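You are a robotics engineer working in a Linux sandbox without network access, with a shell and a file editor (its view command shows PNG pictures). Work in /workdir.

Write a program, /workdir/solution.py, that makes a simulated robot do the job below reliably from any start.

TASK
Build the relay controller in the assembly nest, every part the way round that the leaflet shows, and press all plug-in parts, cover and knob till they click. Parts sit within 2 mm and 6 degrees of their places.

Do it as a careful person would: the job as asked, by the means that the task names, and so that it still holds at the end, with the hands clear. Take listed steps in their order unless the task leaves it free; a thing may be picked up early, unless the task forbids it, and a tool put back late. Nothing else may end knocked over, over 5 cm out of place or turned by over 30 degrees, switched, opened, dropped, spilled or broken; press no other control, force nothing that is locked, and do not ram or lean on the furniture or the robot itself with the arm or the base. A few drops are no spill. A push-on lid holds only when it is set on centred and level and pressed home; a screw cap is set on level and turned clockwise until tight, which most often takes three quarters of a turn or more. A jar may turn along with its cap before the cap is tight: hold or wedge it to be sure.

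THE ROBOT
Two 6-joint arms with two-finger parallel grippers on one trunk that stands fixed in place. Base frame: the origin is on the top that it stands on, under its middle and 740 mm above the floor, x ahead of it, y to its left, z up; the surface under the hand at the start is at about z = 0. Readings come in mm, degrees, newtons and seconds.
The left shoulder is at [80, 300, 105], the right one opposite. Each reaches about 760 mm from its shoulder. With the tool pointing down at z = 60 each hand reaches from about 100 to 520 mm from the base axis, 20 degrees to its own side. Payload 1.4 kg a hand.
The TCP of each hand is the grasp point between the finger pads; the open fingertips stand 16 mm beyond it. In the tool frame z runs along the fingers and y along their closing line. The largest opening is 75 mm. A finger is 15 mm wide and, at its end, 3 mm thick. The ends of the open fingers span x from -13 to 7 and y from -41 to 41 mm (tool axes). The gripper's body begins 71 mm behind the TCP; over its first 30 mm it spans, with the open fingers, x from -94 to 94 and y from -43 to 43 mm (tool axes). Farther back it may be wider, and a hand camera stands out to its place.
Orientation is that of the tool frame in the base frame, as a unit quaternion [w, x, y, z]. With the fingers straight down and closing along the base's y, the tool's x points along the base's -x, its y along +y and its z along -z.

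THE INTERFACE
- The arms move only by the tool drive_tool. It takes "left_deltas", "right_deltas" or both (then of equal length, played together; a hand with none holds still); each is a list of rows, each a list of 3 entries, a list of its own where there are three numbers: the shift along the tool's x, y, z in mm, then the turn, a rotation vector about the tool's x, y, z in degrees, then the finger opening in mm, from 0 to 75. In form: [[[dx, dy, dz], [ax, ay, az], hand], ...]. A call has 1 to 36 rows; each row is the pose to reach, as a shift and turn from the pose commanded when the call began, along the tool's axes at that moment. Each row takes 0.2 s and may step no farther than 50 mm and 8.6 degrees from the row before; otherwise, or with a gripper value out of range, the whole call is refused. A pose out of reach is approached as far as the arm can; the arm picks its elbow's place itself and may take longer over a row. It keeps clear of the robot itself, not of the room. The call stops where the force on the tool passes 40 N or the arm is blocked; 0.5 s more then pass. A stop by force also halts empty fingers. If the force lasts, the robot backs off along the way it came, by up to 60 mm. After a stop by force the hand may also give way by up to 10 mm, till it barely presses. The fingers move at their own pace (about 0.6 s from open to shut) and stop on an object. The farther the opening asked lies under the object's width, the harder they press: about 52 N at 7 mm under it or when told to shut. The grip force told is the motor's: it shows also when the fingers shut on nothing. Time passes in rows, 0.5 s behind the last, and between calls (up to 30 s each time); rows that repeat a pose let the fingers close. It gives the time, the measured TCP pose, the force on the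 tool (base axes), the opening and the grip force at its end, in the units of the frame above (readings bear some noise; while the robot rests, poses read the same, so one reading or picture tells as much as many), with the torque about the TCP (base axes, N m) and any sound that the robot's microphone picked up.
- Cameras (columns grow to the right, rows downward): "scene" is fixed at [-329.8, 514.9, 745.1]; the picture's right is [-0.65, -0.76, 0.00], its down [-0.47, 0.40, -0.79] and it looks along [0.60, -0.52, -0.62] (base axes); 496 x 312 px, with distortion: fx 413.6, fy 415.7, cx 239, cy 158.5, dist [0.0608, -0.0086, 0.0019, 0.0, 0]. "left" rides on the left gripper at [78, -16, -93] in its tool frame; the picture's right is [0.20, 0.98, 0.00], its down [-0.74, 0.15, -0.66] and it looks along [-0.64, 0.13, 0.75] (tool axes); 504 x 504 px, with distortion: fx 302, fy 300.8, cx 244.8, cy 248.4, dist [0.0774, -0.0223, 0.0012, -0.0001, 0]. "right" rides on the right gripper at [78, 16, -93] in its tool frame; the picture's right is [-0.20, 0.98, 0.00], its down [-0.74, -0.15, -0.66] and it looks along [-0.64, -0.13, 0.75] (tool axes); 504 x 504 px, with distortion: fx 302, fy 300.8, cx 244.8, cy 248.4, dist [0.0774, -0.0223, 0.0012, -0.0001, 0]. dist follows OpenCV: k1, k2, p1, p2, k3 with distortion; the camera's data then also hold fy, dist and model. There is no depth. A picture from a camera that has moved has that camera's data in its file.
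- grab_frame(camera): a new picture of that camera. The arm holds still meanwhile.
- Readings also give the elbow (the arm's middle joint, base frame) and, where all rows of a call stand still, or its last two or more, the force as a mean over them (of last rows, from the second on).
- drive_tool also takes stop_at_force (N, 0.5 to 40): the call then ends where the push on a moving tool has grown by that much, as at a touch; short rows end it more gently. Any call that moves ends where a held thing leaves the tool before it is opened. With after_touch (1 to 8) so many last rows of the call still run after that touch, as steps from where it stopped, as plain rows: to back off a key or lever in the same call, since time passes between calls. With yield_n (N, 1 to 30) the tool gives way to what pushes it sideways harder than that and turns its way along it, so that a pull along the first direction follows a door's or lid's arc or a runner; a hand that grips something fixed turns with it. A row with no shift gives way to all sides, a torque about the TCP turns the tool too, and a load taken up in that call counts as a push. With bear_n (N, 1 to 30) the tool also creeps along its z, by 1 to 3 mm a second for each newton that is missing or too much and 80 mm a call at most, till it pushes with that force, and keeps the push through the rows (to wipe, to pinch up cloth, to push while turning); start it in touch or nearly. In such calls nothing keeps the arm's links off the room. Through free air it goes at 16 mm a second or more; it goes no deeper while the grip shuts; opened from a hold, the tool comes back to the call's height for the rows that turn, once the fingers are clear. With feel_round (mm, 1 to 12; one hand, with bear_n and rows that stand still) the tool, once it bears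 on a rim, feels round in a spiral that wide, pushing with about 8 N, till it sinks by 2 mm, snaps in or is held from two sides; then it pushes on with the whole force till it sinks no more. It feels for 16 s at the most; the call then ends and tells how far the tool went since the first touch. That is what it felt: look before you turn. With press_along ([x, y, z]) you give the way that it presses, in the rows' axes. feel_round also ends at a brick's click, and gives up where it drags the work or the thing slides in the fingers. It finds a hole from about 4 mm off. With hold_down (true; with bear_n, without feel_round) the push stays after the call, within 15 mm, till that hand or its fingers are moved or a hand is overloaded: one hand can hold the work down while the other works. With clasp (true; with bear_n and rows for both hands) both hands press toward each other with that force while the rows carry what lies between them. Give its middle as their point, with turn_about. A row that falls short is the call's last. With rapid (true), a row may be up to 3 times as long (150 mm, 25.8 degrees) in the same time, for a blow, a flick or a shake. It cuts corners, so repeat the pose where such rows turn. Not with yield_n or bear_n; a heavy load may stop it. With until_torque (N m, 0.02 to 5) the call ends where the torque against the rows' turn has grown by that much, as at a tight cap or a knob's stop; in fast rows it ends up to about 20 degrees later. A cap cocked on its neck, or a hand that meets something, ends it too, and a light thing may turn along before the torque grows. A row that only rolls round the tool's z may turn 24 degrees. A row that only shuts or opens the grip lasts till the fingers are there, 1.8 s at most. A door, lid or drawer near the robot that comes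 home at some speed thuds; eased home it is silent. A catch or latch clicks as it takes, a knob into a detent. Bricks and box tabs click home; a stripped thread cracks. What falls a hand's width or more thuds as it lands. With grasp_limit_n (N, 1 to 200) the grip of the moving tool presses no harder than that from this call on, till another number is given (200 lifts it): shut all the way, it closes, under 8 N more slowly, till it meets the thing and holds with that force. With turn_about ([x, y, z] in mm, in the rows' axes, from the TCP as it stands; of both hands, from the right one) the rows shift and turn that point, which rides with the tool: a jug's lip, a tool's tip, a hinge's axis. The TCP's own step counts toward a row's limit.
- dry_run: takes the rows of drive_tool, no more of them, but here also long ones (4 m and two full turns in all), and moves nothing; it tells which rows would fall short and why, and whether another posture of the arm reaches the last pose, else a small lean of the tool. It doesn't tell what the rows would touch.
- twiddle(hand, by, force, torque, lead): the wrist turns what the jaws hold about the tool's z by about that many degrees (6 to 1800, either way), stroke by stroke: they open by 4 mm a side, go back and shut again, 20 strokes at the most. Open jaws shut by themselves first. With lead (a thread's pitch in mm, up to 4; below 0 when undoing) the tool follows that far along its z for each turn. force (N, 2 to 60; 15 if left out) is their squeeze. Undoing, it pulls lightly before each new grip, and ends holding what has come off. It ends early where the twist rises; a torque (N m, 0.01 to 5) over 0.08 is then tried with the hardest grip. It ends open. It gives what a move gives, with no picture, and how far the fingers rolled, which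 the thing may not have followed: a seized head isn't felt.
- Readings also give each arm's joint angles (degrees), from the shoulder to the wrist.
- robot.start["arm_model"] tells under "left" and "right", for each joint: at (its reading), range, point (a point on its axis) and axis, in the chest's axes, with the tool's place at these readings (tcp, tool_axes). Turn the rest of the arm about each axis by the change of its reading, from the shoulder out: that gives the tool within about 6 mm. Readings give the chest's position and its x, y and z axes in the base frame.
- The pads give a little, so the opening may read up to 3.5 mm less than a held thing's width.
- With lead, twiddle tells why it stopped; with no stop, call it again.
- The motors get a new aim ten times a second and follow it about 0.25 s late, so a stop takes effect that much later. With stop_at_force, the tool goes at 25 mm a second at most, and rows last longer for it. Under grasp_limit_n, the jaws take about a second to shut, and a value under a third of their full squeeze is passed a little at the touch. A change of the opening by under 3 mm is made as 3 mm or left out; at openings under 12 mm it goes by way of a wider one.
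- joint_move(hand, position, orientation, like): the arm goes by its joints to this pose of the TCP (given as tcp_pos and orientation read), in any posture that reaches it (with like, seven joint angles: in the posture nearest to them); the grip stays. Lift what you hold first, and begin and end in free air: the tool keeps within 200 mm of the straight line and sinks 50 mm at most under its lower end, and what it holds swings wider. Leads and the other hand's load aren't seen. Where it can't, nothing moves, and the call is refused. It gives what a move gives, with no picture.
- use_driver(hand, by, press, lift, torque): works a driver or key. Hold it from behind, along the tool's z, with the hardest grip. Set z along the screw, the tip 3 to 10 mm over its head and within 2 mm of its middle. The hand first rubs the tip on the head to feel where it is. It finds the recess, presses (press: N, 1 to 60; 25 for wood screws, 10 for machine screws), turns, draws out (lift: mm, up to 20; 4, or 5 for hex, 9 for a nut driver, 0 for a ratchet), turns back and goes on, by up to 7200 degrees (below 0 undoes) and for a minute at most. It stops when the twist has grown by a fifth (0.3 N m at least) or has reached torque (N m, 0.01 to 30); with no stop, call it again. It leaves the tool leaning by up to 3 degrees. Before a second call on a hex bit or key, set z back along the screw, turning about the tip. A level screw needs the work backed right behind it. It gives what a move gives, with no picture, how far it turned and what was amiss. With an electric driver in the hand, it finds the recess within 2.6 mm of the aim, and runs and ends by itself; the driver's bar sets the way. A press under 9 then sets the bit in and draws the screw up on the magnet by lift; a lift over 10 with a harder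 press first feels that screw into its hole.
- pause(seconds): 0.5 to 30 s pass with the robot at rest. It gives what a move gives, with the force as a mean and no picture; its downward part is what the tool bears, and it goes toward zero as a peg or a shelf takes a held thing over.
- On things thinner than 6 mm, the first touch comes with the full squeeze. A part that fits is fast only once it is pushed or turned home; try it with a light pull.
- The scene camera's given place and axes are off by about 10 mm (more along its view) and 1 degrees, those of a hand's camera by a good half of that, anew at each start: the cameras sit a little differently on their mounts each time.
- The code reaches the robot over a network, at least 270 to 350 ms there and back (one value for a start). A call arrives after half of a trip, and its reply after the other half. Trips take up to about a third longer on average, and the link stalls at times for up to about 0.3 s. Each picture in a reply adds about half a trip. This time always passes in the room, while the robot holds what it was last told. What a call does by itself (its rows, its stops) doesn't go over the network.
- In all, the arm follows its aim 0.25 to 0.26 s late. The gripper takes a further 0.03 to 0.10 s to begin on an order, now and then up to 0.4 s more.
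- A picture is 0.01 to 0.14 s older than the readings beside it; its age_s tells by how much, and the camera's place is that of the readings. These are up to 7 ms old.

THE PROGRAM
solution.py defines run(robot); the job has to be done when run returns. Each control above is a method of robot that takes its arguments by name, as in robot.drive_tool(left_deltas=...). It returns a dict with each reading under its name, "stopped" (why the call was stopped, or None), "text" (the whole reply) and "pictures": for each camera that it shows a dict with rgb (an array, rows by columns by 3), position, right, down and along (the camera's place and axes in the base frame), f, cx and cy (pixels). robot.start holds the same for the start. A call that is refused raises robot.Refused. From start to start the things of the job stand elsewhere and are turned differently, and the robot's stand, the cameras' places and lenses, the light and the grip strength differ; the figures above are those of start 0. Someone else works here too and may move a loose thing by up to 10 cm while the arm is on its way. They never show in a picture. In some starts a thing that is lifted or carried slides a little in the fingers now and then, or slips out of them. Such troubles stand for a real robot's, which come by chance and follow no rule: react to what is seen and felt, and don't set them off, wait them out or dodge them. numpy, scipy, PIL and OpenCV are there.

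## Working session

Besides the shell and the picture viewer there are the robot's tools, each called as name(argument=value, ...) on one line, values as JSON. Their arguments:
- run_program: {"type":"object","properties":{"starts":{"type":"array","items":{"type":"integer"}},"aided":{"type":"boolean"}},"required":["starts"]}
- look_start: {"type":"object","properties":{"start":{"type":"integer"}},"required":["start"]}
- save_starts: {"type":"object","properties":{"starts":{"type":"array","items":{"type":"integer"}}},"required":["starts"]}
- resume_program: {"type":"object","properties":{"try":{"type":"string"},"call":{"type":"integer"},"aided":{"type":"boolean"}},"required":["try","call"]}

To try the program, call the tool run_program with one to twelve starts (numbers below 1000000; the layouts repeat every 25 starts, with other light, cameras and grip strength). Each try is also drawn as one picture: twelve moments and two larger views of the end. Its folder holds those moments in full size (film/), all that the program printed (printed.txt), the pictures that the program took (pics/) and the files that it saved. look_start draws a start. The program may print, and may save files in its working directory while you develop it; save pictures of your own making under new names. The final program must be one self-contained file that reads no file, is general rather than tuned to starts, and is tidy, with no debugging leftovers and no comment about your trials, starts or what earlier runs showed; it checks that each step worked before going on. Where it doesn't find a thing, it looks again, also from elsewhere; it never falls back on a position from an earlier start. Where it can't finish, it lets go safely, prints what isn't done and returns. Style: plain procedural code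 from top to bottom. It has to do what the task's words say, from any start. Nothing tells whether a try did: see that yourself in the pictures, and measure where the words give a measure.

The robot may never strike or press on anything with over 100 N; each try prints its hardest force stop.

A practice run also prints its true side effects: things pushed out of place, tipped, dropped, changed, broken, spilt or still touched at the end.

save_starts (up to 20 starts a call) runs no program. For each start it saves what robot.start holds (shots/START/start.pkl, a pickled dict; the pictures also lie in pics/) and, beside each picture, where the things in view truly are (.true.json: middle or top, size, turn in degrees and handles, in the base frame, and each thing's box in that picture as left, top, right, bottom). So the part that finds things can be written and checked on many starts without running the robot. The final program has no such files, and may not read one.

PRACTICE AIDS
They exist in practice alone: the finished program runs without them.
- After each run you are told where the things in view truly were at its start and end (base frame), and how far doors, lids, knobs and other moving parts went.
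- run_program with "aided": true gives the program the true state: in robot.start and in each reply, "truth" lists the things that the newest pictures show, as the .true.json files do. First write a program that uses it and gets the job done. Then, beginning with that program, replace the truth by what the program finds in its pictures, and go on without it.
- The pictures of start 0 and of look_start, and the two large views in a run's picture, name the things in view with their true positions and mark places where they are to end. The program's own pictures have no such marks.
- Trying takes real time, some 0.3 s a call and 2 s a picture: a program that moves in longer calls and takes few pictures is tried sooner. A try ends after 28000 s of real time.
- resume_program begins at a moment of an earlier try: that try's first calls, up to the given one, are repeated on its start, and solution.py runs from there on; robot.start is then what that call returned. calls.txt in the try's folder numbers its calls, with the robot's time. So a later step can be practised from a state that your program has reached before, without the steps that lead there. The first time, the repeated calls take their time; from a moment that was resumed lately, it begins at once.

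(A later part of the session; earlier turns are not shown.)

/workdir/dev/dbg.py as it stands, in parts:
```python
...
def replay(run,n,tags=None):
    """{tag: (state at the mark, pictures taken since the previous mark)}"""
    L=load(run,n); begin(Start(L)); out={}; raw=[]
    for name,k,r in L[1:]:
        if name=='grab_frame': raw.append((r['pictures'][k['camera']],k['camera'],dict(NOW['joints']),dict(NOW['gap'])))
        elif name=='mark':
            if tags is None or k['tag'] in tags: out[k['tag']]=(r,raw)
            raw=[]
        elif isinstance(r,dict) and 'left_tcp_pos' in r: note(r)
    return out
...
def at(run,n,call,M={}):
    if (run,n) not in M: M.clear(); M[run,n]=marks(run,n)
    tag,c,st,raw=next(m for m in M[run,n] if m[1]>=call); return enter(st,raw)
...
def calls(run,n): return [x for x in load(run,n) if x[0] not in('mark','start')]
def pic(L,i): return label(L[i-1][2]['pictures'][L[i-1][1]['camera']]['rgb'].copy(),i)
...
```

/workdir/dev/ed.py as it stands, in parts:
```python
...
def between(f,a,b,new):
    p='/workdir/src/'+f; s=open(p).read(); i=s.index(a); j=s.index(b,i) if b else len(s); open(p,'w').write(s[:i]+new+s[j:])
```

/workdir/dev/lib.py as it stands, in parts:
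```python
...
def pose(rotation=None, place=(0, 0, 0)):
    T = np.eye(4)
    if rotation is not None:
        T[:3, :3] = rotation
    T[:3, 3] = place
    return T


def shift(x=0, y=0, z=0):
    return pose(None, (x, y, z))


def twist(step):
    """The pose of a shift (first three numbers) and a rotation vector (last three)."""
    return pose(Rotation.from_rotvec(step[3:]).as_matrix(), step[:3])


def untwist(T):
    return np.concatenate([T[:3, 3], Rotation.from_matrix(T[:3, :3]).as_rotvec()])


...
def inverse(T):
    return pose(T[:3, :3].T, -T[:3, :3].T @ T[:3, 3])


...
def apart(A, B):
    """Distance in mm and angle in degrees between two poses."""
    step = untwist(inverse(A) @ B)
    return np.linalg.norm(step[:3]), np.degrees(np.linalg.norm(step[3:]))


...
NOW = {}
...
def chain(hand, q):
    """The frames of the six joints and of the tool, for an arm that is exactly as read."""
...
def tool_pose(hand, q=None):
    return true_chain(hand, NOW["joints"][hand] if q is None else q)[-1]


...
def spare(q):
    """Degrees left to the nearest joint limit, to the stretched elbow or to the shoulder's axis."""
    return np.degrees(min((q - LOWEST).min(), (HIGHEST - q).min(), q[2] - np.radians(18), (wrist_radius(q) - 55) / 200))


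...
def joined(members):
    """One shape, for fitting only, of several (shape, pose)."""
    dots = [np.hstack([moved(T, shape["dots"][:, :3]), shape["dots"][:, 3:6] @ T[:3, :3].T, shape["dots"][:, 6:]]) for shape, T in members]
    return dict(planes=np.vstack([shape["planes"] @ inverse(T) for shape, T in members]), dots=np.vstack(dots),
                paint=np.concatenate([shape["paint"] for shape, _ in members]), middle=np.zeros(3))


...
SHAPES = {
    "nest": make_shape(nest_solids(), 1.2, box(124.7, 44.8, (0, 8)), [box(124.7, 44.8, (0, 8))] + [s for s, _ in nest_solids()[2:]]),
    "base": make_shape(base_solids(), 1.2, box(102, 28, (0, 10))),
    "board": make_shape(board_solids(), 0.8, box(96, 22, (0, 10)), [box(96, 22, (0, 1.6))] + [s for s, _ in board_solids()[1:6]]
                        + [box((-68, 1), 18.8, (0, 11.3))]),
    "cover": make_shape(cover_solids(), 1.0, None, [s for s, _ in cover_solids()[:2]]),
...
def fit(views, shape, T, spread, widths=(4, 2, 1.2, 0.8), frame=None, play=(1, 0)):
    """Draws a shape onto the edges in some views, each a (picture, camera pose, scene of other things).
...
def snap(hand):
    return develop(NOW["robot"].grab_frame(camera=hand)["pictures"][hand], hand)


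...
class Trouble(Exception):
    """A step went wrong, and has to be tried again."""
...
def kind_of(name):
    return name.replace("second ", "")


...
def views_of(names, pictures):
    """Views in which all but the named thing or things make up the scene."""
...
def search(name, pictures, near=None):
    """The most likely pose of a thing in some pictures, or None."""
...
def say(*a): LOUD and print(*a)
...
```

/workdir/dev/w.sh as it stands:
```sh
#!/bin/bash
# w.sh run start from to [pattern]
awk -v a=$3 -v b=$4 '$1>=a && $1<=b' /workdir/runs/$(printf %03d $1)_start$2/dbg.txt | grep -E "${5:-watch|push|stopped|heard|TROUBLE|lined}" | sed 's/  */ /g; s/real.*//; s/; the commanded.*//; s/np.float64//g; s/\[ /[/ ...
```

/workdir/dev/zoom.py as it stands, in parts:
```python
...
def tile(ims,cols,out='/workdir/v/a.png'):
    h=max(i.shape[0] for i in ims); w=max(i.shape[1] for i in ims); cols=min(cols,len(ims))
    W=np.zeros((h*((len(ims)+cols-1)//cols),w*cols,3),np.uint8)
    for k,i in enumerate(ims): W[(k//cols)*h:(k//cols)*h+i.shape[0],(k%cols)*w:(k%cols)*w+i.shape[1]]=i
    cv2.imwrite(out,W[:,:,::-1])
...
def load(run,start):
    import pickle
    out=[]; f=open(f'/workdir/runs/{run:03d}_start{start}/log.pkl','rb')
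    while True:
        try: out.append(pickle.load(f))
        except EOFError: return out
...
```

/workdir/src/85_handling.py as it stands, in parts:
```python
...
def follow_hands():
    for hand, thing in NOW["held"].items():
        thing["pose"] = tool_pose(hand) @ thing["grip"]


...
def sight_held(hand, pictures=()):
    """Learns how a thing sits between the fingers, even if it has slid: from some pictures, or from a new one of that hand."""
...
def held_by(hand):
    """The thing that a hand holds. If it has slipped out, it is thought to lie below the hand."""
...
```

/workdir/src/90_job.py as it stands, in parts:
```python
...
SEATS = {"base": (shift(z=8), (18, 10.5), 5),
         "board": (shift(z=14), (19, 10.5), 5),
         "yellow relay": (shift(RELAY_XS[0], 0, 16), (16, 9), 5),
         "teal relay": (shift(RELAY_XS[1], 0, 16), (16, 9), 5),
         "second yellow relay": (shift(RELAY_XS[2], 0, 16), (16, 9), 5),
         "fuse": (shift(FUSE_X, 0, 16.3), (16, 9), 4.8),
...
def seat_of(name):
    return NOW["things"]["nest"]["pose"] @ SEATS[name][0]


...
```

```bash
cd /workdir/dev; python - <<'P'
from dbg import *
D=pickle.load(open('fric.pkl','rb'))
for n,h in ((115,'left'),(115,'right'),(101,'left'),(101,'right'),(111,'left'),(120,'left')):
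    M=[m for m in D[n] if m['h']==h and np.linalg.norm(m['f'])<5]
    print(n,h)
    for a in range(0,800,100):
        W=[m for m in M if a<=m['i']<a+100]
        if len(W)>4:
            r=np.array([untwist(chain(h,m['q'])[-1]@inverse(chain(h,m['qs'][-1])[-1]))[3:]*57 for m in W]); d=np.array([chain(h,m['q'])[-1][:3,3]-chain(h,m['qs'][-1])[-1][:3,3] for m in W])
            print('   ',a,len(W),np.median(r,0),np.median(d,0).round(1))
L=calls(20,115)
for i in (231,232,233): print(i,L[i-1][0],L[i-1][2].get('stopped'),L[i-1][2]['left_tcp_pos'],L[i-1][2]['left_joint angles'],L[i-1][2]['left_contact_force'],L[i-1][2]['t'])
P
```

```text
115 left
    0 49 [-0.05 -0.07 -0.05] [-0.1 -0.1  0.8]
    100 39 [ 0.08  0.14 -0.03] [-1.  -1.  -3.5]
    200 35 [0.09 0.05 0.11] [-0.4  0.6  0. ]
    300 28 [-0.04 -0.03  0.14] [-0.3  0.9  1.4]
    400 32 [-0.01 -0.07  0.08] [-0.3  0.4 -0.8]
    500 27 [ 0.06  0.04 -0.01] [-0.3  0.5 -1. ]
    600 37 [-1.92 -1.34 -0.06] [ 1.4 -2.6 14. ]
    700 29 [-1.92 -1.48 -0.03] [ 2.4 -3.3 15.1]
115 right
    0 11 [ 0.07  0.11 -0.17] [ 0.2  0.  -0.2]
    200 19 [ 0.06 -0.28  0.22] [-0.1  0.4  0.8]
    300 29 [ 0.19 -0.33  0.2 ] [-0.3 -0.3  3.1]
    400 22 [ 0.26 -0.35  0.17] [ 0.6 -1.1  1.2]
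    500 30 [ 0.14 -0.48  0.2 ] [ 0.8 -0.5  1.4]
    600 10 [ 0.05 -0.14  0.32] [ 1.3 -1.4  0.6]
101 left
    0 45 [0.06 0.01 0.02] [-0.3  0.1  0.4]
    100 32 [ 0.19  0.08 -0.01] [-1.1 -0.  -1.1]
    200 28 [ 0.13 -0.04  0.02] [-0.8  0.1 -0.1]
    300 28 [-0.05 -0.24 -0.01] [-0.7  0.3 -0.7]
    400 25 [-0.12 -0.04  0.01] [-0.9  0.5 -1.6]
    500 30 [-0.39 -0.27  0.13] [ 0.3 -0.3 -1.4]
    700 47 [ 0.32 -0.38 -0.29] [-1.8  3.  -4.4]
101 right
    0 10 [0.14 0.06 0.02] [-0.4  0.5 -0.8]
    100 24 [ 0.45  0.15 -0.03] [-0.9  2.6  0.6]
    200 17 [0.42 0.23 0.03] [-0.8  3.1  0.2]
    400 17 [ 0.67 -0.02 -0.05] [-0.7  2.8  0.2]
    500 9 [ 0.54  0.06 -0.02] [-1.3  3.3 -0.3]
    600 35 [ 0.23 -0.02  0.14] [-0.3  0.1  0.6]
    700 15 [-0.1  -0.03  0.11] [ 0.2 -0.   2. ]
111 left
    0 27 [ 0.02  0.11 -0.02] [ 0.1  0.2 -0.1]
    100 34 [ 0.17  0.11 -0.01] [-0.6  0.2 -0.5]
    200 23 [ 0.08 -0.09 -0.03] [-0.2  0.1 -0.2]
    300 34 [ 0.08 -0.05  0.06] [-0.1 -0.1  0.4]
    400 29 [-0.01 -0.12 -0.1 ] [ 0.5 -0.4  0.7]
    500 22 [-0.09  0.05 -0.02] [-0.4  0.4 -0.4]
120 left
    0 18 [-0.2   0.01 -0.05] [ 0.3 -0.2  0.1]
    100 30 [0.04 0.08 0.02] [-0.7 -0.8 -0.7]
    200 25 [0.31 0.31 0.35] [-1.4 -1.2  0.8]
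    300 33 [0.11 0.25 0.31] [-1.8 -1.6  3. ]
    400 52 [0.28 0.07 0.55] [-3.   1.1  5. ]
    500 35 [0.35 0.16 0.42] [-1.9  0.8  2.3]
    600 31 [ 0.31 -0.32  0.19] [36.  21.9 19. ]
    700 20 [-0.16  0.03  0.04] [0.1 0.4 1. ]
231 drive_tool None [302.6, 85.8, 52.0] [31.0, -1.0, 0.0, 126.1, 32.1, 57.5, -56.5] [-2.4, 3.7, 31.4] 395.0
232 drive_tool stopped in row 3 (left hand): the force on the tool passed its limit at 40 N (the readings are from after the stop); the commanded pose is now the measured one [307.3, 81.9, 62.0] [30.5, -2.0, 0.0, 125.6, 31.4, 56.1, -56.1] [-0.2, 1.0, 0.3] 396.6
233 joint_move None [307.0, 82.3, 61.5] [30.5, -1.9, 0.0, 125.6, 31.6, 56.2, -56.1] [2.2, 0.2, 0.2] 397.7
```

```bash
cd /workdir/dev; python - <<'P'
from dbg import *
import re,collections
D=pickle.load(open('fric.pkl','rb'))
for n in (101,115,120,122,111):
    L=calls(20,n); c=collections.defaultdict(list)
    for i,(nm,k,r) in enumerate(L):
        if isinstance(r,dict) and nm!='grab_frame':
            for l in r['text'].split('\n'):
                if not l.startswith(('right','left','chest','t:','stops so far','heard','stopped')): c[re.sub(r'[0-9.]+','N',l)[:200]].append(i+1)
    print(n,{k:v[:12] for k,v in c.items()})
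h='left'
for m in D[115]:
    if m['h']==h and 585<m['i']<625: print(m['i'],np.degrees(m['qs'][-1]).round(1),np.degrees(m['q']-m['qs'][-1]).round(1),m['f'])
P
```

```text
101 {}
115 {}
120 {}
122 {}
111 {}
587 [ 57.9  38.6  62.5  71.3  86.5 -36.2] [ 0.2  0.6 -0.2  0.2  0.1  0.1] [ 1.9 -5.4  1.7]
588 [ 58.   38.5  62.1  72.   86.9 -35.9] [ 0.1  0.6  0.  -0.3 -0.2  0. ] [-1.   0.9 -2.3]
589 [ 58.1  38.5  65.4  68.4  86.8 -36.2] [-0.1  0.   0.2 -0.2 -0.2  0.1] [-1.7  2.5 -1.1]
592 [ 58.1  45.4  69.9  68.3  86.  -36.1] [ 0.1 -6.6 -3.4 -0.5  0.5  0.2] [ 1.1 -4.2 22.5]
593 [ 58.1  47.2  71.1  68.2  85.8 -36.1] [ 0.2 -8.3 -4.7 -0.3  0.8  0.3] [ 0.6 -5.8 29.3]
594 [ 58.1  48.5  71.9  68.2  85.6 -36.1] [ 0.2 -9.6 -5.4 -0.3  0.9  0.3] [ 1.5 -3.7 28.7]
595 [ 58.1  38.5  65.4  68.4  86.8 -36.2] [ 0.3 -0.9 -0.4 -0.3  0.3  0.2] [ 4.8 -7.5  1.5]
598 [ 58.3  37.6  65.8  67.2  87.1 -36. ] [-0.2 -1.2 -0.5 -0.1 -0.1 -0.1] [ 3.3 -4.9  1.9]
601 [ 55.6  29.7  78.1  55.7  81.5 -35.6] [ 0.1 -1.  -0.6 -0.1  0.2 -0.3] [ 4.2 -6.7  1.2]
602 [ 56.   29.7  79.1  55.2  81.8 -35.7] [ 0.  -1.5 -0.3 -0.4  0.1 -0.1] [ 2.3 -2.3  0.8]
603 [ 55.7  29.5  79.7  55.3  81.5 -35.9] [ 0.  -1.6 -0.2 -0.5  0.2  0. ] [-3.3  4.7 -1.7]
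604 [ 56.   29.6  79.9  54.6  81.8 -35.7] [-0.  -1.6 -0.1 -0.5 -0.1 -0.1] [ 1.3 -0.9  0.7]
605 [ 55.7  29.5  80.4  54.7  81.8 -35.8] [ 0.1 -1.6 -0.1 -0.6 -0.1 -0. ] [ 0.7 -2.4  0.3]
606 [ 55.9  29.5  80.6  54.2  81.7 -35.8] [ 0.  -2.  -0.  -0.4 -0.  -0.1] [-0.2  0.4 -1.2]
607 [ 55.6  29.6  80.7  53.7  81.8 -35.9] [ 0.2 -2.1  0.  -0.3 -0.1 -0.1] [ 2.8 -4.8  2. ]
608 [ 55.9  30.4  80.1  53.1  81.8 -35.6] [-0.1 -2.5  0.5 -0.8 -0.   0. ] [ 4.2 -4.7  2.1]
611 [ 55.9  37.3  85.4  55.   81.9 -35.5] [ 0.1 -7.8 -4.5 -2.2 -0.3  0. ] [-0.4  0.3 20.2]
612 [ 55.9  39.1  86.8  55.6  82.  -35.4] [ 0.3 -8.7 -5.4 -3.4 -0.4 -0.4] [-0.3 -0.7 24. ]
613 [ 55.9  40.4  87.7  55.9  82.  -35.4] [ 0.2 -9.6 -5.8 -4.1 -0.5 -0.5] [ 0.  -1.1 27. ]
614 [ 55.9  30.4  80.1  53.1  81.8 -35.6] [ 0.1 -1.   0.9 -1.1  0.  -0.3] [ 2.8 -5.3 -0.7]
617 [ 56.   29.5  81.5  51.3  81.8 -35.9] [ 0.1 -1.   0.5 -0.2  0.  -0.2] [ 1.5 -2.7 -1.3]
620 [ 57.2  31.9  77.   54.7  82.8 -36.1] [-0.1 -2.   0.7 -0.1  0.1  0. ] [-3.9  5.5 -1.9]
621 [ 57.   32.1  77.   53.8  82.3 -35.9] [-0.1 -2.1  0.5 -0.6  0.5 -0. ] [-4.5  5.4 -2.1]
622 [ 57.3  31.7  78.3  53.9  82.4 -36. ] [-0.1 -1.9 -0.2 -0.5  0.2 -0.2] [ 0.4 -0.1  0.7]
623 [ 57.   31.6  78.8  53.   82.6 -35.8] [ 0.1 -1.7  0.2 -0.5  0.1 -0.2] [-2.7  4.7 -2.1]
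624 [ 56.9  31.5  79.2  53.1  82.5 -36.2] [ 0.1 -1.7 -0.3 -0.2  0.1  0.1] [ 2.4 -4.   0.9]
```

```bash
cd /workdir; python - <<'P'
import re,glob,collections
R=collections.defaultdict(list)
for d in sorted(glob.glob('runs/018*')+glob.glob('runs/020*')):
    L=open(d+'/dbg.txt').read().split('\n'); name=None; hist=[]
    for i,l in enumerate(L):
        m=re.search('## lined (.*) real',l)
        if m: name=m.group(1); hist=[]
        m=re.search(r'push (\d+) \[.*, ([-\d.]+)\]',l)
        if m: hist.append(m.group(1))
        if 'heard' in l and name:
            m=re.search(r'push (\d+) \[.*, ([-\d.]+)\]',L[i+1])
            R[name.split()[-1]].append(''.join(h[1] for h in hist)+':'+(m.group(1)+'(%s)'%m.group(2)[:2] if m else '-'))
for k,v in R.items(): print(k,' '.join(v))
P
dev/w.sh 20 120 485 565 'watch|push|stopped|heard|TROUBLE|lined' | sed 's/watch .*misfit/w/; s/## lined.*/--/' | cut -d' ' -f2,4- | tr '\n' ' '; echo; dev/w.sh 20 101 728 774 'watch|push|stopped|heard|TROUBLE|lined' | sed 's/watch .*misfit/w/; s/## lined.*/--/' | cut -d' ' -f2,4- | tr '\n' ' '; echo;  dev/w.sh 20 101 595 700 'watch|push|stopped|heard|TROUBLE|lined' | sed 's/watch .*misfit/w/; s/## lined.*/--/' | cut -d' ' -f2,4- | tr '\n' ' '
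```

```text
relay :- :- :- :- :- :- :- :- :22(24) 282282:22(22) 282282:22(22) :22(23) 2:28(28) :22(25) :22(23) :22(24) :22(23) :22(22) :22(23) :22(21) :22(22) :22(24) :22(23)
fuse :- :- 28:32(30) :22(22) :22(23) :22(24) :22(23)
display :- :- :- :22(24) :22(23) :22(23) :22(21) :22(22)
knob :- :- :22(23) :22(22) :22(21) :22(23) :22(22)
plug :- :- :22(22) :22(24) :22(17) 2:28(26) :22(22)
cover :22(25) :22(21) :22(23) 2:28(26) :22(25)
486 w [-0.3 -0.6 23.3 -0.3 0.1 0.4] 493 -- 496 w [-0.5 -0.4 5.8 -0.1 0.1 0.7] 497 push 22 [-1.0, -3.0, 22.9] 498 push 28 [-2.5, 0.7, 24.8] 499 push 32 [0.3, -2.1, 27.5] 502 w [-1.4 -0.3 5.2 0.6 0.2 0.6] 505 w [-2.5 -2. 13.3 0.1 0.8 1.1] 512 -- 515 w [-2.4 -1.7 5.7 -0.3 0.3 0.4] 516 push 22 [-1.2, -0.3, 22.6] 517 push 28 [0.8, -2.9, 26.9] 518 push 32 [2.2, -1.3, 29.8] 521 w [-1.9 -1.4 5.7 0.2 0.2 0.2] 524 w [-3.5 -3.3 15. -0. 0.4 0.8] 528 -- 531 w [-0.5 -2.7 5.9 -0.3 0.2 0.2] 534 w [-0.7 -3.6 14.2 -0.3 0.4 0.6] 541 -- 544 w [-2.7 -1.9 5.8 -0.4 0.1 0.4] 545 push 22 [0.5, -1.9, 22.9] 546 push 28 [0.6, -2.9, 26.8] 547 push 32 [0.5, -2.4, 29.8] 550 w [-2.9 -1.8 5.6 0.2 -0.1 0.3] 553 w [-4. -3.3 16.9 0.1 0.6 0.9] 557 -- 560 w [-0.9 -0.3 5.5 -0. -0.2 -0.2] 561 push 22 [1.0, 0.3, 20.4] 562 heard snap 562 push 28 [0.4, -1.4, 26.1] 
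729 w [0.4 -1.5 20.2 -0.1 1.1 0.5] 736 -- 739 w [-2. -0.5 4.5 0.3 -0.6 0.6] 742 w [-2.5 -1.4 8.2 0.5 -0.5 0.5] 749 -- 752 w [0.2 0.4 5. 0. -0.2 -0.7] 753 push 22 [-3.4, -0.3, 28.2] 754 push 28 [-1.9, -0.1, 35.3] 757 w [1.5 0.3 4.7 0.3 -0.2 -0.8] 760 w [2.1 0.7 8.7 0.5 0.2 -1.1] 767 -- 770 w [-1.3 0.8 0.7 0.2 -1.8 -0.8] 771 heard snap 771 push 22 [0.3, -2.7, 25.2] 
597 w [0.3 -0.8 20.7 1.1 0.8 -0.1] 600 w [-2.9 -2.7 18.4 0.2 0.3 0.2] 607 -- 610 w [-4.1 -0.9 4. -0.3 0.6 0.3] 611 push 22 [-0.3, -0.8, 23.5] 612 push 28 [-0.2, -1.6, 27.3] 613 stopped: stopped in row 3 (right hand): the arm was blocked 616 w [-4.1 -0. 1.9 0.6 6.1 -0.2] 617 push 22 [1.1, 0.6, 22.1] 618 push 28 [-0.9, -1.2, 26.7] 619 push 32 [-0.1, -1.5, 29.8] 622 w [-4.2 -0.1 1.8 0.5 6.4 -0.1] 625 w [-3.1 -0.4 5.3 0.5 6.5 0.1] 625 TROUBLE the right arm can't reach that far 649 w [2.1 0.9 20.5 -0.3 -0.4 0.4] 652 w [0.6 -0.6 14.7 -0. -0.1 0.5] 655 -- 658 w [-0.1 -0.7 7.8 0.1 0.6 -0.2] 659 push 22 [-0.1, -1.5, 26.9] 660 push 28 [-0.1, -2.8, 33.0] 661 stopped: stopped in row 3 (right hand): the arm was blocked 664 w [-1.7 -0.3 8. 0.2 -0.4 0.2] 667 w [-0.3 -0.3 9. -0. -1. 0.3] 668 -- 671 w [-0.7 -1.3 8. 0.6 1.1 -0.1] 672 push 22 [-0.3, -1.1, 25.9] 673 push 28 [-2.3, -6.9, 30.6] 674 stopped: stopped in row 3 (right hand): the arm was blocked 677 w [-2.3 -0.8 3.1 0.3 -0.6 -0.9] 678 push 22 [-2.2, -3.5, 20.8] 679 push 28 [-1.8, -4.5, 25.3] 680 push 32 [-1.1, -3.0, 29.5] 683 w [-2.5 -0.5 7.4 0.6 2.7 -1.2] 686 w [-2.4 -0.6 7.7 0.3 2.6 -1.1] 692 -- 695 w [1.5 -0.6 3. -0.3 -0.4 0.3] 696 heard snap 696 push 22 [-1.6, -1.2, 24.8] 
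```

```bash
cd /workdir; dev/w.sh 20 102 122 144 'hover|closed|held q|TROUBLE|carry|move|settled|lead'; cd dev; python - <<'P'
from dbg import *
at(20,102,138); print({h:np.degrees(q).round(1) for h,q in NOW['joints'].items()},[spare(q) for q in NOW['joints'].values()])
h=next(iter(NOW['held'])); t=NOW['held'][h]; print(h,inverse(t['grip']).round(2))
at(20,101,625); print({h:np.degrees(q).round(1) for h,q in NOW['joints'].items()},[spare(q) for q in NOW['joints'].values()])
h=next(iter(NOW['held'])); t=NOW['held'][h]; print(h,inverse(t['grip']).round(2))
P
```

```text
 125 239 yellow relay 1 left q 0.84 lead 57 [407.4 18. 4.7] [1. 0.03 -0.02]
 127 243 yellow relay 2 left q 0.85 lead 213 [407.6 18. 4.7] [1. 0.01 -0.02]
 127 243 carry yellow relay ('right', 38) 0
 130 256 hover q 0.81 [-2.8 -0.3 2.6 -0.6 0. -0.1]
 131 258 settled 0 [0.67 0.09 0.2 ]
 134 262 closed [0.2 -0.4 -0.5 -0.2 -0.1 0.1] 28.0 29.0
 136 263 held q 0.74 [0.3 -0.1 -0.6 -0.4 0.3 0.1]
 136 263 carry yellow relay ('right', 0) 0
 138 267 held q 0.64 [-4.8 -0.6 5.8 0.2 23.4 0.4]
 138 267 TROUBLE the left arm can't reach that far
 140 270 move yellow relay None False
 140 270 TROUBLE the yellow relay can't be moved
 142 272 move yellow relay None False
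 142 272 TROUBLE the yellow relay can't be moved
 144 275 move yellow relay None False
 144 275 TROUBLE the yellow relay can't be moved
{'left': array([-24.8, -27.9, 107.9,  79.9,  89.9,  -0.2]), 'right': array([ 48.9, -20.2, 127.2,  -3.7,  86.6, -32.5])} [np.float64(8.141541793468791), np.float64(47.81305780890338)]
right [[-0.81 -0.01 -0.59  9.32]
 [ 0.01 -1.   -0.   -0.66]
 [-0.59 -0.01  0.81 -9.51]
 [ 0.    0.    0.    1.  ]]
{'left': array([-11.6,   1. , 118.5,  68.6,  55.6, -14.4]), 'right': array([ 57.2,  48.8,  50.6,  74.5,  83.2, -33.8])} [np.float64(19.394976819666063), np.float64(13.453291379177651)]
right [[ 1.   -0.01 -0.07 -2.49]
 [-0.01 -1.   -0.02 -0.38]
 [-0.07  0.02 -1.   18.1 ]
 [ 0.    0.    0.    1.  ]]
```

```bash
cd /workdir; python - <<'P'
import re,glob
import numpy as np
for d in sorted(glob.glob('runs/018*')+glob.glob('runs/020*')):
    L=open(d+'/dbg.txt').read().split('\n'); out=[]; n=0; name=''
    for i,l in enumerate(L):
        m=re.search(r'(carry|move) ([a-z ]+?) (\(|None)',l)
        if m: name=m.group(2)
        m=re.search(r'^ *(\d+) +\d+ +held q ([\d.]+) \[(.*)\]',l)
        if m and 'anchor' not in L[i+1]:
            v=np.array(m.group(3).split(),float); n+=1
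            if np.linalg.norm(v[:3])>2.5 or abs(v[3:]).max()>2.5 or float(m.group(2))<.6: out.append('%s %s q%s %s'%(m.group(1),name,m.group(2),v.tolist()))
    print(d[5:],n,*out,sep='\n    ')
P
```

```text
018_start1
    35
    100  q0.80 [-2.0, 0.5, 2.2, -0.6, -0.1, 0.2]
    148  q0.78 [-2.3, 0.2, 1.0, -0.4, 0.2, 0.2]
    273  q0.65 [0.3, -0.2, -2.9, -2.0, 0.2, 0.3]
018_start11
    31
    192  q0.75 [-3.8, -1.0, 0.1, 0.3, -0.4, -0.0]
    323 teal relay left q0.76 [-1.9, 0.1, -2.4, 0.0, 0.6, -0.2]
    619 fuse left q0.80 [-2.0, 0.2, 3.0, 0.0, 0.2, 0.0]
    640 fuse left q0.79 [-1.8, 0.1, 2.7, -0.1, 0.2, 0.2]
    678 fuse left q0.78 [-1.9, 0.1, 2.7, -0.2, 0.2, 0.4]
    694 fuse left q0.81 [1.5, -0.2, 1.9, -0.4, -15.1, 0.6]
018_start15
    4
018_start20
    4
018_start22
    67
    672 yellow relay left q0.78 [1.2, 0.4, -2.2, 0.2, 0.8, 0.1]
    698 teal relay left q0.67 [-2.6, 0.2, 4.1, -0.4, 5.2, 0.5]
    1179 teal relay left q0.77 [-2.6, 0.0, 1.2, 0.0, -0.1, -0.0]
    1210 second yellow relay left q0.71 [-3.4, -0.1, -0.3, -0.2, -0.2, -0.0]
    1481 cover left q0.85 [-2.0, -0.2, -1.9, 0.0, -1.8, -0.1]
    1933 knob right q0.82 [-2.5, -0.4, 0.3, 0.2, 0.1, -0.0]
    2726 orange plug right q0.68 [-2.7, 0.1, 5.4, 0.4, 15.2, -0.4]
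    2728 orange plug right q0.70 [2.5, -0.3, -4.2, -0.5, -15.7, -0.2]
    2746 orange plug right q0.75 [0.0, 0.1, 1.3, -1.6, -5.0, -0.2]
    2783 green plug right q0.75 [-4.2, -0.2, 1.6, 0.4, 1.9, 1.1]
018_start6
    33
    54  q0.65 [-5.9, -1.3, 17.7, 0.1, -5.5, 1.6]
    156  q0.80 [0.6, -0.1, -0.4, -0.4, 3.3, 0.6]
    241  q0.80 [-1.7, 0.1, -2.5, -0.1, 3.1, 1.0]
    253  q0.83 [-2.3, 0.2, 2.7, 0.9, 2.9, -0.5]
    466 cover left q0.81 [-2.7, -0.3, 0.8, -0.1, 0.2, 0.0]
    510 cover left q0.79 [-1.4, 0.1, -0.0, -0.3, 3.0, -0.6]
    534 orange plug left q0.80 [-5.8, 0.2, 4.1, 0.7, 5.0, 0.2]
    546 orange plug left q0.42 [3.4, 0.0, 3.8, -0.7, -16.0, 1.8]
    596 orange plug left q0.34 [4.6, -0.4, -4.0, 0.5, 0.6, -0.3]
020_start101
    22
    167 teal relay q0.74 [-0.0, -0.8, 3.9, 2.5, -0.8, 2.5]
    169 teal relay q0.71 [-1.2, -0.3, 1.3, -0.2, 5.0, 0.8]
    428 fuse q0.85 [-2.3, 0.0, 1.3, -0.2, 0.2, 0.2]
    645 display q0.53 [1.0, -0.0, -1.4, -1.3, 0.0, 0.9]
020_start102
    8
    51 teal relay q0.75 [-0.4, 0.0, -1.2, -1.6, 2.6, -1.2]
    138 yellow relay q0.64 [-4.8, -0.6, 5.8, 0.2, 23.4, 0.4]
020_start111
    27
    188 teal relay q0.75 [-2.2, 0.1, 3.2, 0.3, 0.1, 0.2]
    312 fuse q0.79 [-2.7, -0.8, 2.9, 0.8, -0.3, -1.0]
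    315 fuse q0.80 [-1.6, 0.5, 2.3, -0.0, 0.4, -0.5]
020_start115
    28
    402 fuse q0.83 [-1.5, -0.0, 3.8, 0.2, 0.4, -0.1]
    435 display q0.68 [1.9, 0.2, -2.2, -0.1, 0.7, 0.2]
    561 orange plug q0.67 [0.4, 0.1, 4.3, 0.6, -11.1, 0.5]
    564 orange plug q0.72 [-4.3, -0.1, -2.1, -0.6, 11.6, -0.4]
    579 orange plug q0.82 [-5.1, 0.1, 3.5, -0.6, 4.6, -0.6]
020_start120
    33
    643 orange plug q0.82 [-2.5, 0.4, 2.5, 0.1, 6.0, -0.0]
020_start122
    22
    353 cover q0.73 [-2.7, 0.1, -0.4, -0.5, -0.2, -0.0]
    355 cover q0.74 [-0.5, 0.0, 1.1, -0.1, -4.8, 0.1]
```

```bash
cd /workdir/dev; python - <<'P'
from ed import *
# anchor: one wide second stage
between('90_job.py','    stages = [(["nest"] + built','        if quality < 0.4 or sightings','''    stages = [(["nest"] + built, (2.5, 2.5, 1.5, 0.5, 0.5, 0.7), (7, 4, 2.5, 1.4, 0.8)),
              (built[1:] or built, (1, 1, 0.3, 0.1, 0.1, 0.4), (3, 2, 1.3, 0.8))]
    for names, spread, widths in stages[:1 + (bool(built) and name != "cover")]:
        follow_hands()
        shape = joined([(SHAPES[kind_of(each)], inverse(nest) @ NOW["things"][each]["pose"]) for each in names])
        T, quality, sightings = fit(views_of(names, [picture]), shape, nest, spread, widths, pose(None, seat_of(name)[:3, 3]))
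        say("   anchor", picture["hand"], "q %.2f" % quality, sightings and round(sightings[0]["found"]), (inverse(seat_of(name)) @ T @ SEATS[name][0])[:3, 3])
''')
between('85_handling.py','def sight_held(','def held_by','''def sight_held(hand, pictures=()):
    """Learns how a thing sits between the fingers, even if it has slid: from some pictures, or from a new one of that hand."""
    firm = (2, 2, 2, 1, 1.5, 1) if pictures else (2, 0.6, 2, 0.7, 0.5, 0.7)
    pictures = pictures or [snap(hand)]
    thing, pads = held_by(hand), tool_pose(hand) @ shift(z=10)
    follow_hands()
    views, fits, stereo = views_of(thing["name"], pictures), [], len(pictures) > 1
    for attempt in range(13):
        slid = twist(NOW["chance"].normal(size=6) * (4, 0, 4, 0, 0.15, 0) * (attempt > 1))
        T, quality, sightings = fit(views, SHAPES[thing["kind"]], pads @ slid @ inverse(pads) @ thing["pose"],
                                    (3, firm[1], 3, 2, 5, 2) if attempt else firm, (7, 4, 2.5, 1.4, 0.8), pads, (0.25, 2.5 * stereo))
        doubt = 1 + 0.12 * bool(attempt) + (apart(T, thing["pose"])[1] / (40 if stereo else 10)) ** 2
        fits.append((sum(s["found"] - 0.3 * s["sought"] for s in sightings) / doubt, T, quality, sightings))
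        if attempt and fits[0][2] > 0.66:
            break
    _, T, quality, sightings = max(fits, key=lambda result: result[0])
    say("   held q %.2f" % quality, [round(float(s["found"] / s["sought"]), 2) for s in sightings], np.round(untwist(inverse(pads) @ T @ inverse(thing["pose"]) @ pads) * [1, 1, 1, 57, 57, 57], 1), len(fits))
    if quality < 0.3:
        raise Trouble(f"the {thing['name']} doesn't sit between the fingers as it should")
    thing.update(pose=T, grip=inverse(tool_pose(hand)) @ T)


''')
P
cd ..; ./build.sh; cd dev; python - <<'P'
from dbg import *
L=calls(20,102); M=calls(20,115)
tile([pic(L,136),pic(L,138),pic(M,561),pic(M,564)],4)
P
```

```text
(no output)
```

View /workdir/v/a.png

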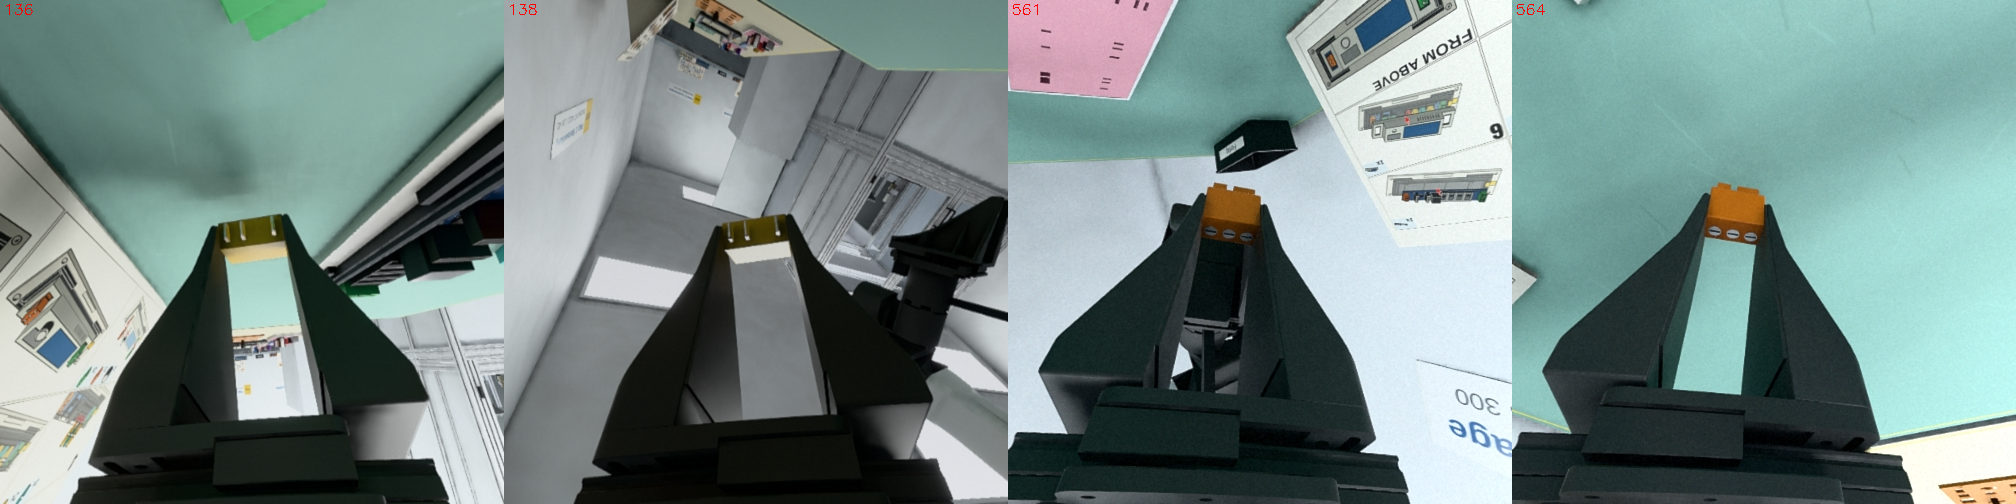

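```bash
cd /workdir; wc -l src/*.py; cat build.sh; cat exp/full.py
```

```text
    91 src/10_geometry.py
   180 src/20_arms.py
   195 src/30_shapes.py
    76 src/35_bulk.py
   387 src/40_vision.py
    82 src/50_calibration.py
   208 src/60_motion.py
   278 src/70_finding.py
   206 src/80_planning.py
   154 src/85_handling.py
   207 src/90_job.py
  2064 total
#!/bin/bash
# build.sh [experiment file]  -> lib.py (library only) and solution.py
cd /workdir
python - "$@" <<'P'
import glob,sys
lib='\n\n'.join(open(f).read() for f in sorted(glob.glob('src/*.py')))
open("dev/lib.py","w").write(lib+"\n\nLOUD=[]\ndef say(*a): LOUD and print(*a)\ndef mark(*a): pass\n")
import re
if sys.argv[1:]==['final']: lib=''.join(l for l in lib.splitlines(True) if not re.match(r'\s*(say|mark)\(',l))
if len(sys.argv)>1: open('solution.py','w').write(lib if sys.argv[1]=='final' else lib+'\n\n'+open('dev/logger.py').read()+'\n\n'+open(sys.argv[1]).read())
P
class Capped(BaseException): pass
_send=send
def send(*a,**k):
    if NOW['reply']['t']>CAP: raise Capped()
    return _send(*a,**k)
CAP=1300
def run(robot):
    robot=Logged(robot)
    try:
        begin(robot); survey(); mark('survey')
        for name in PARTS:
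            if not assemble(name):
                say('LEFT',name); break
        for hand in SIDE: travel(hand,PARKINGS[0])
    except Capped: say('CAPPED')
    except Exception: say(_tb.format_exc())
    mark('end')
```

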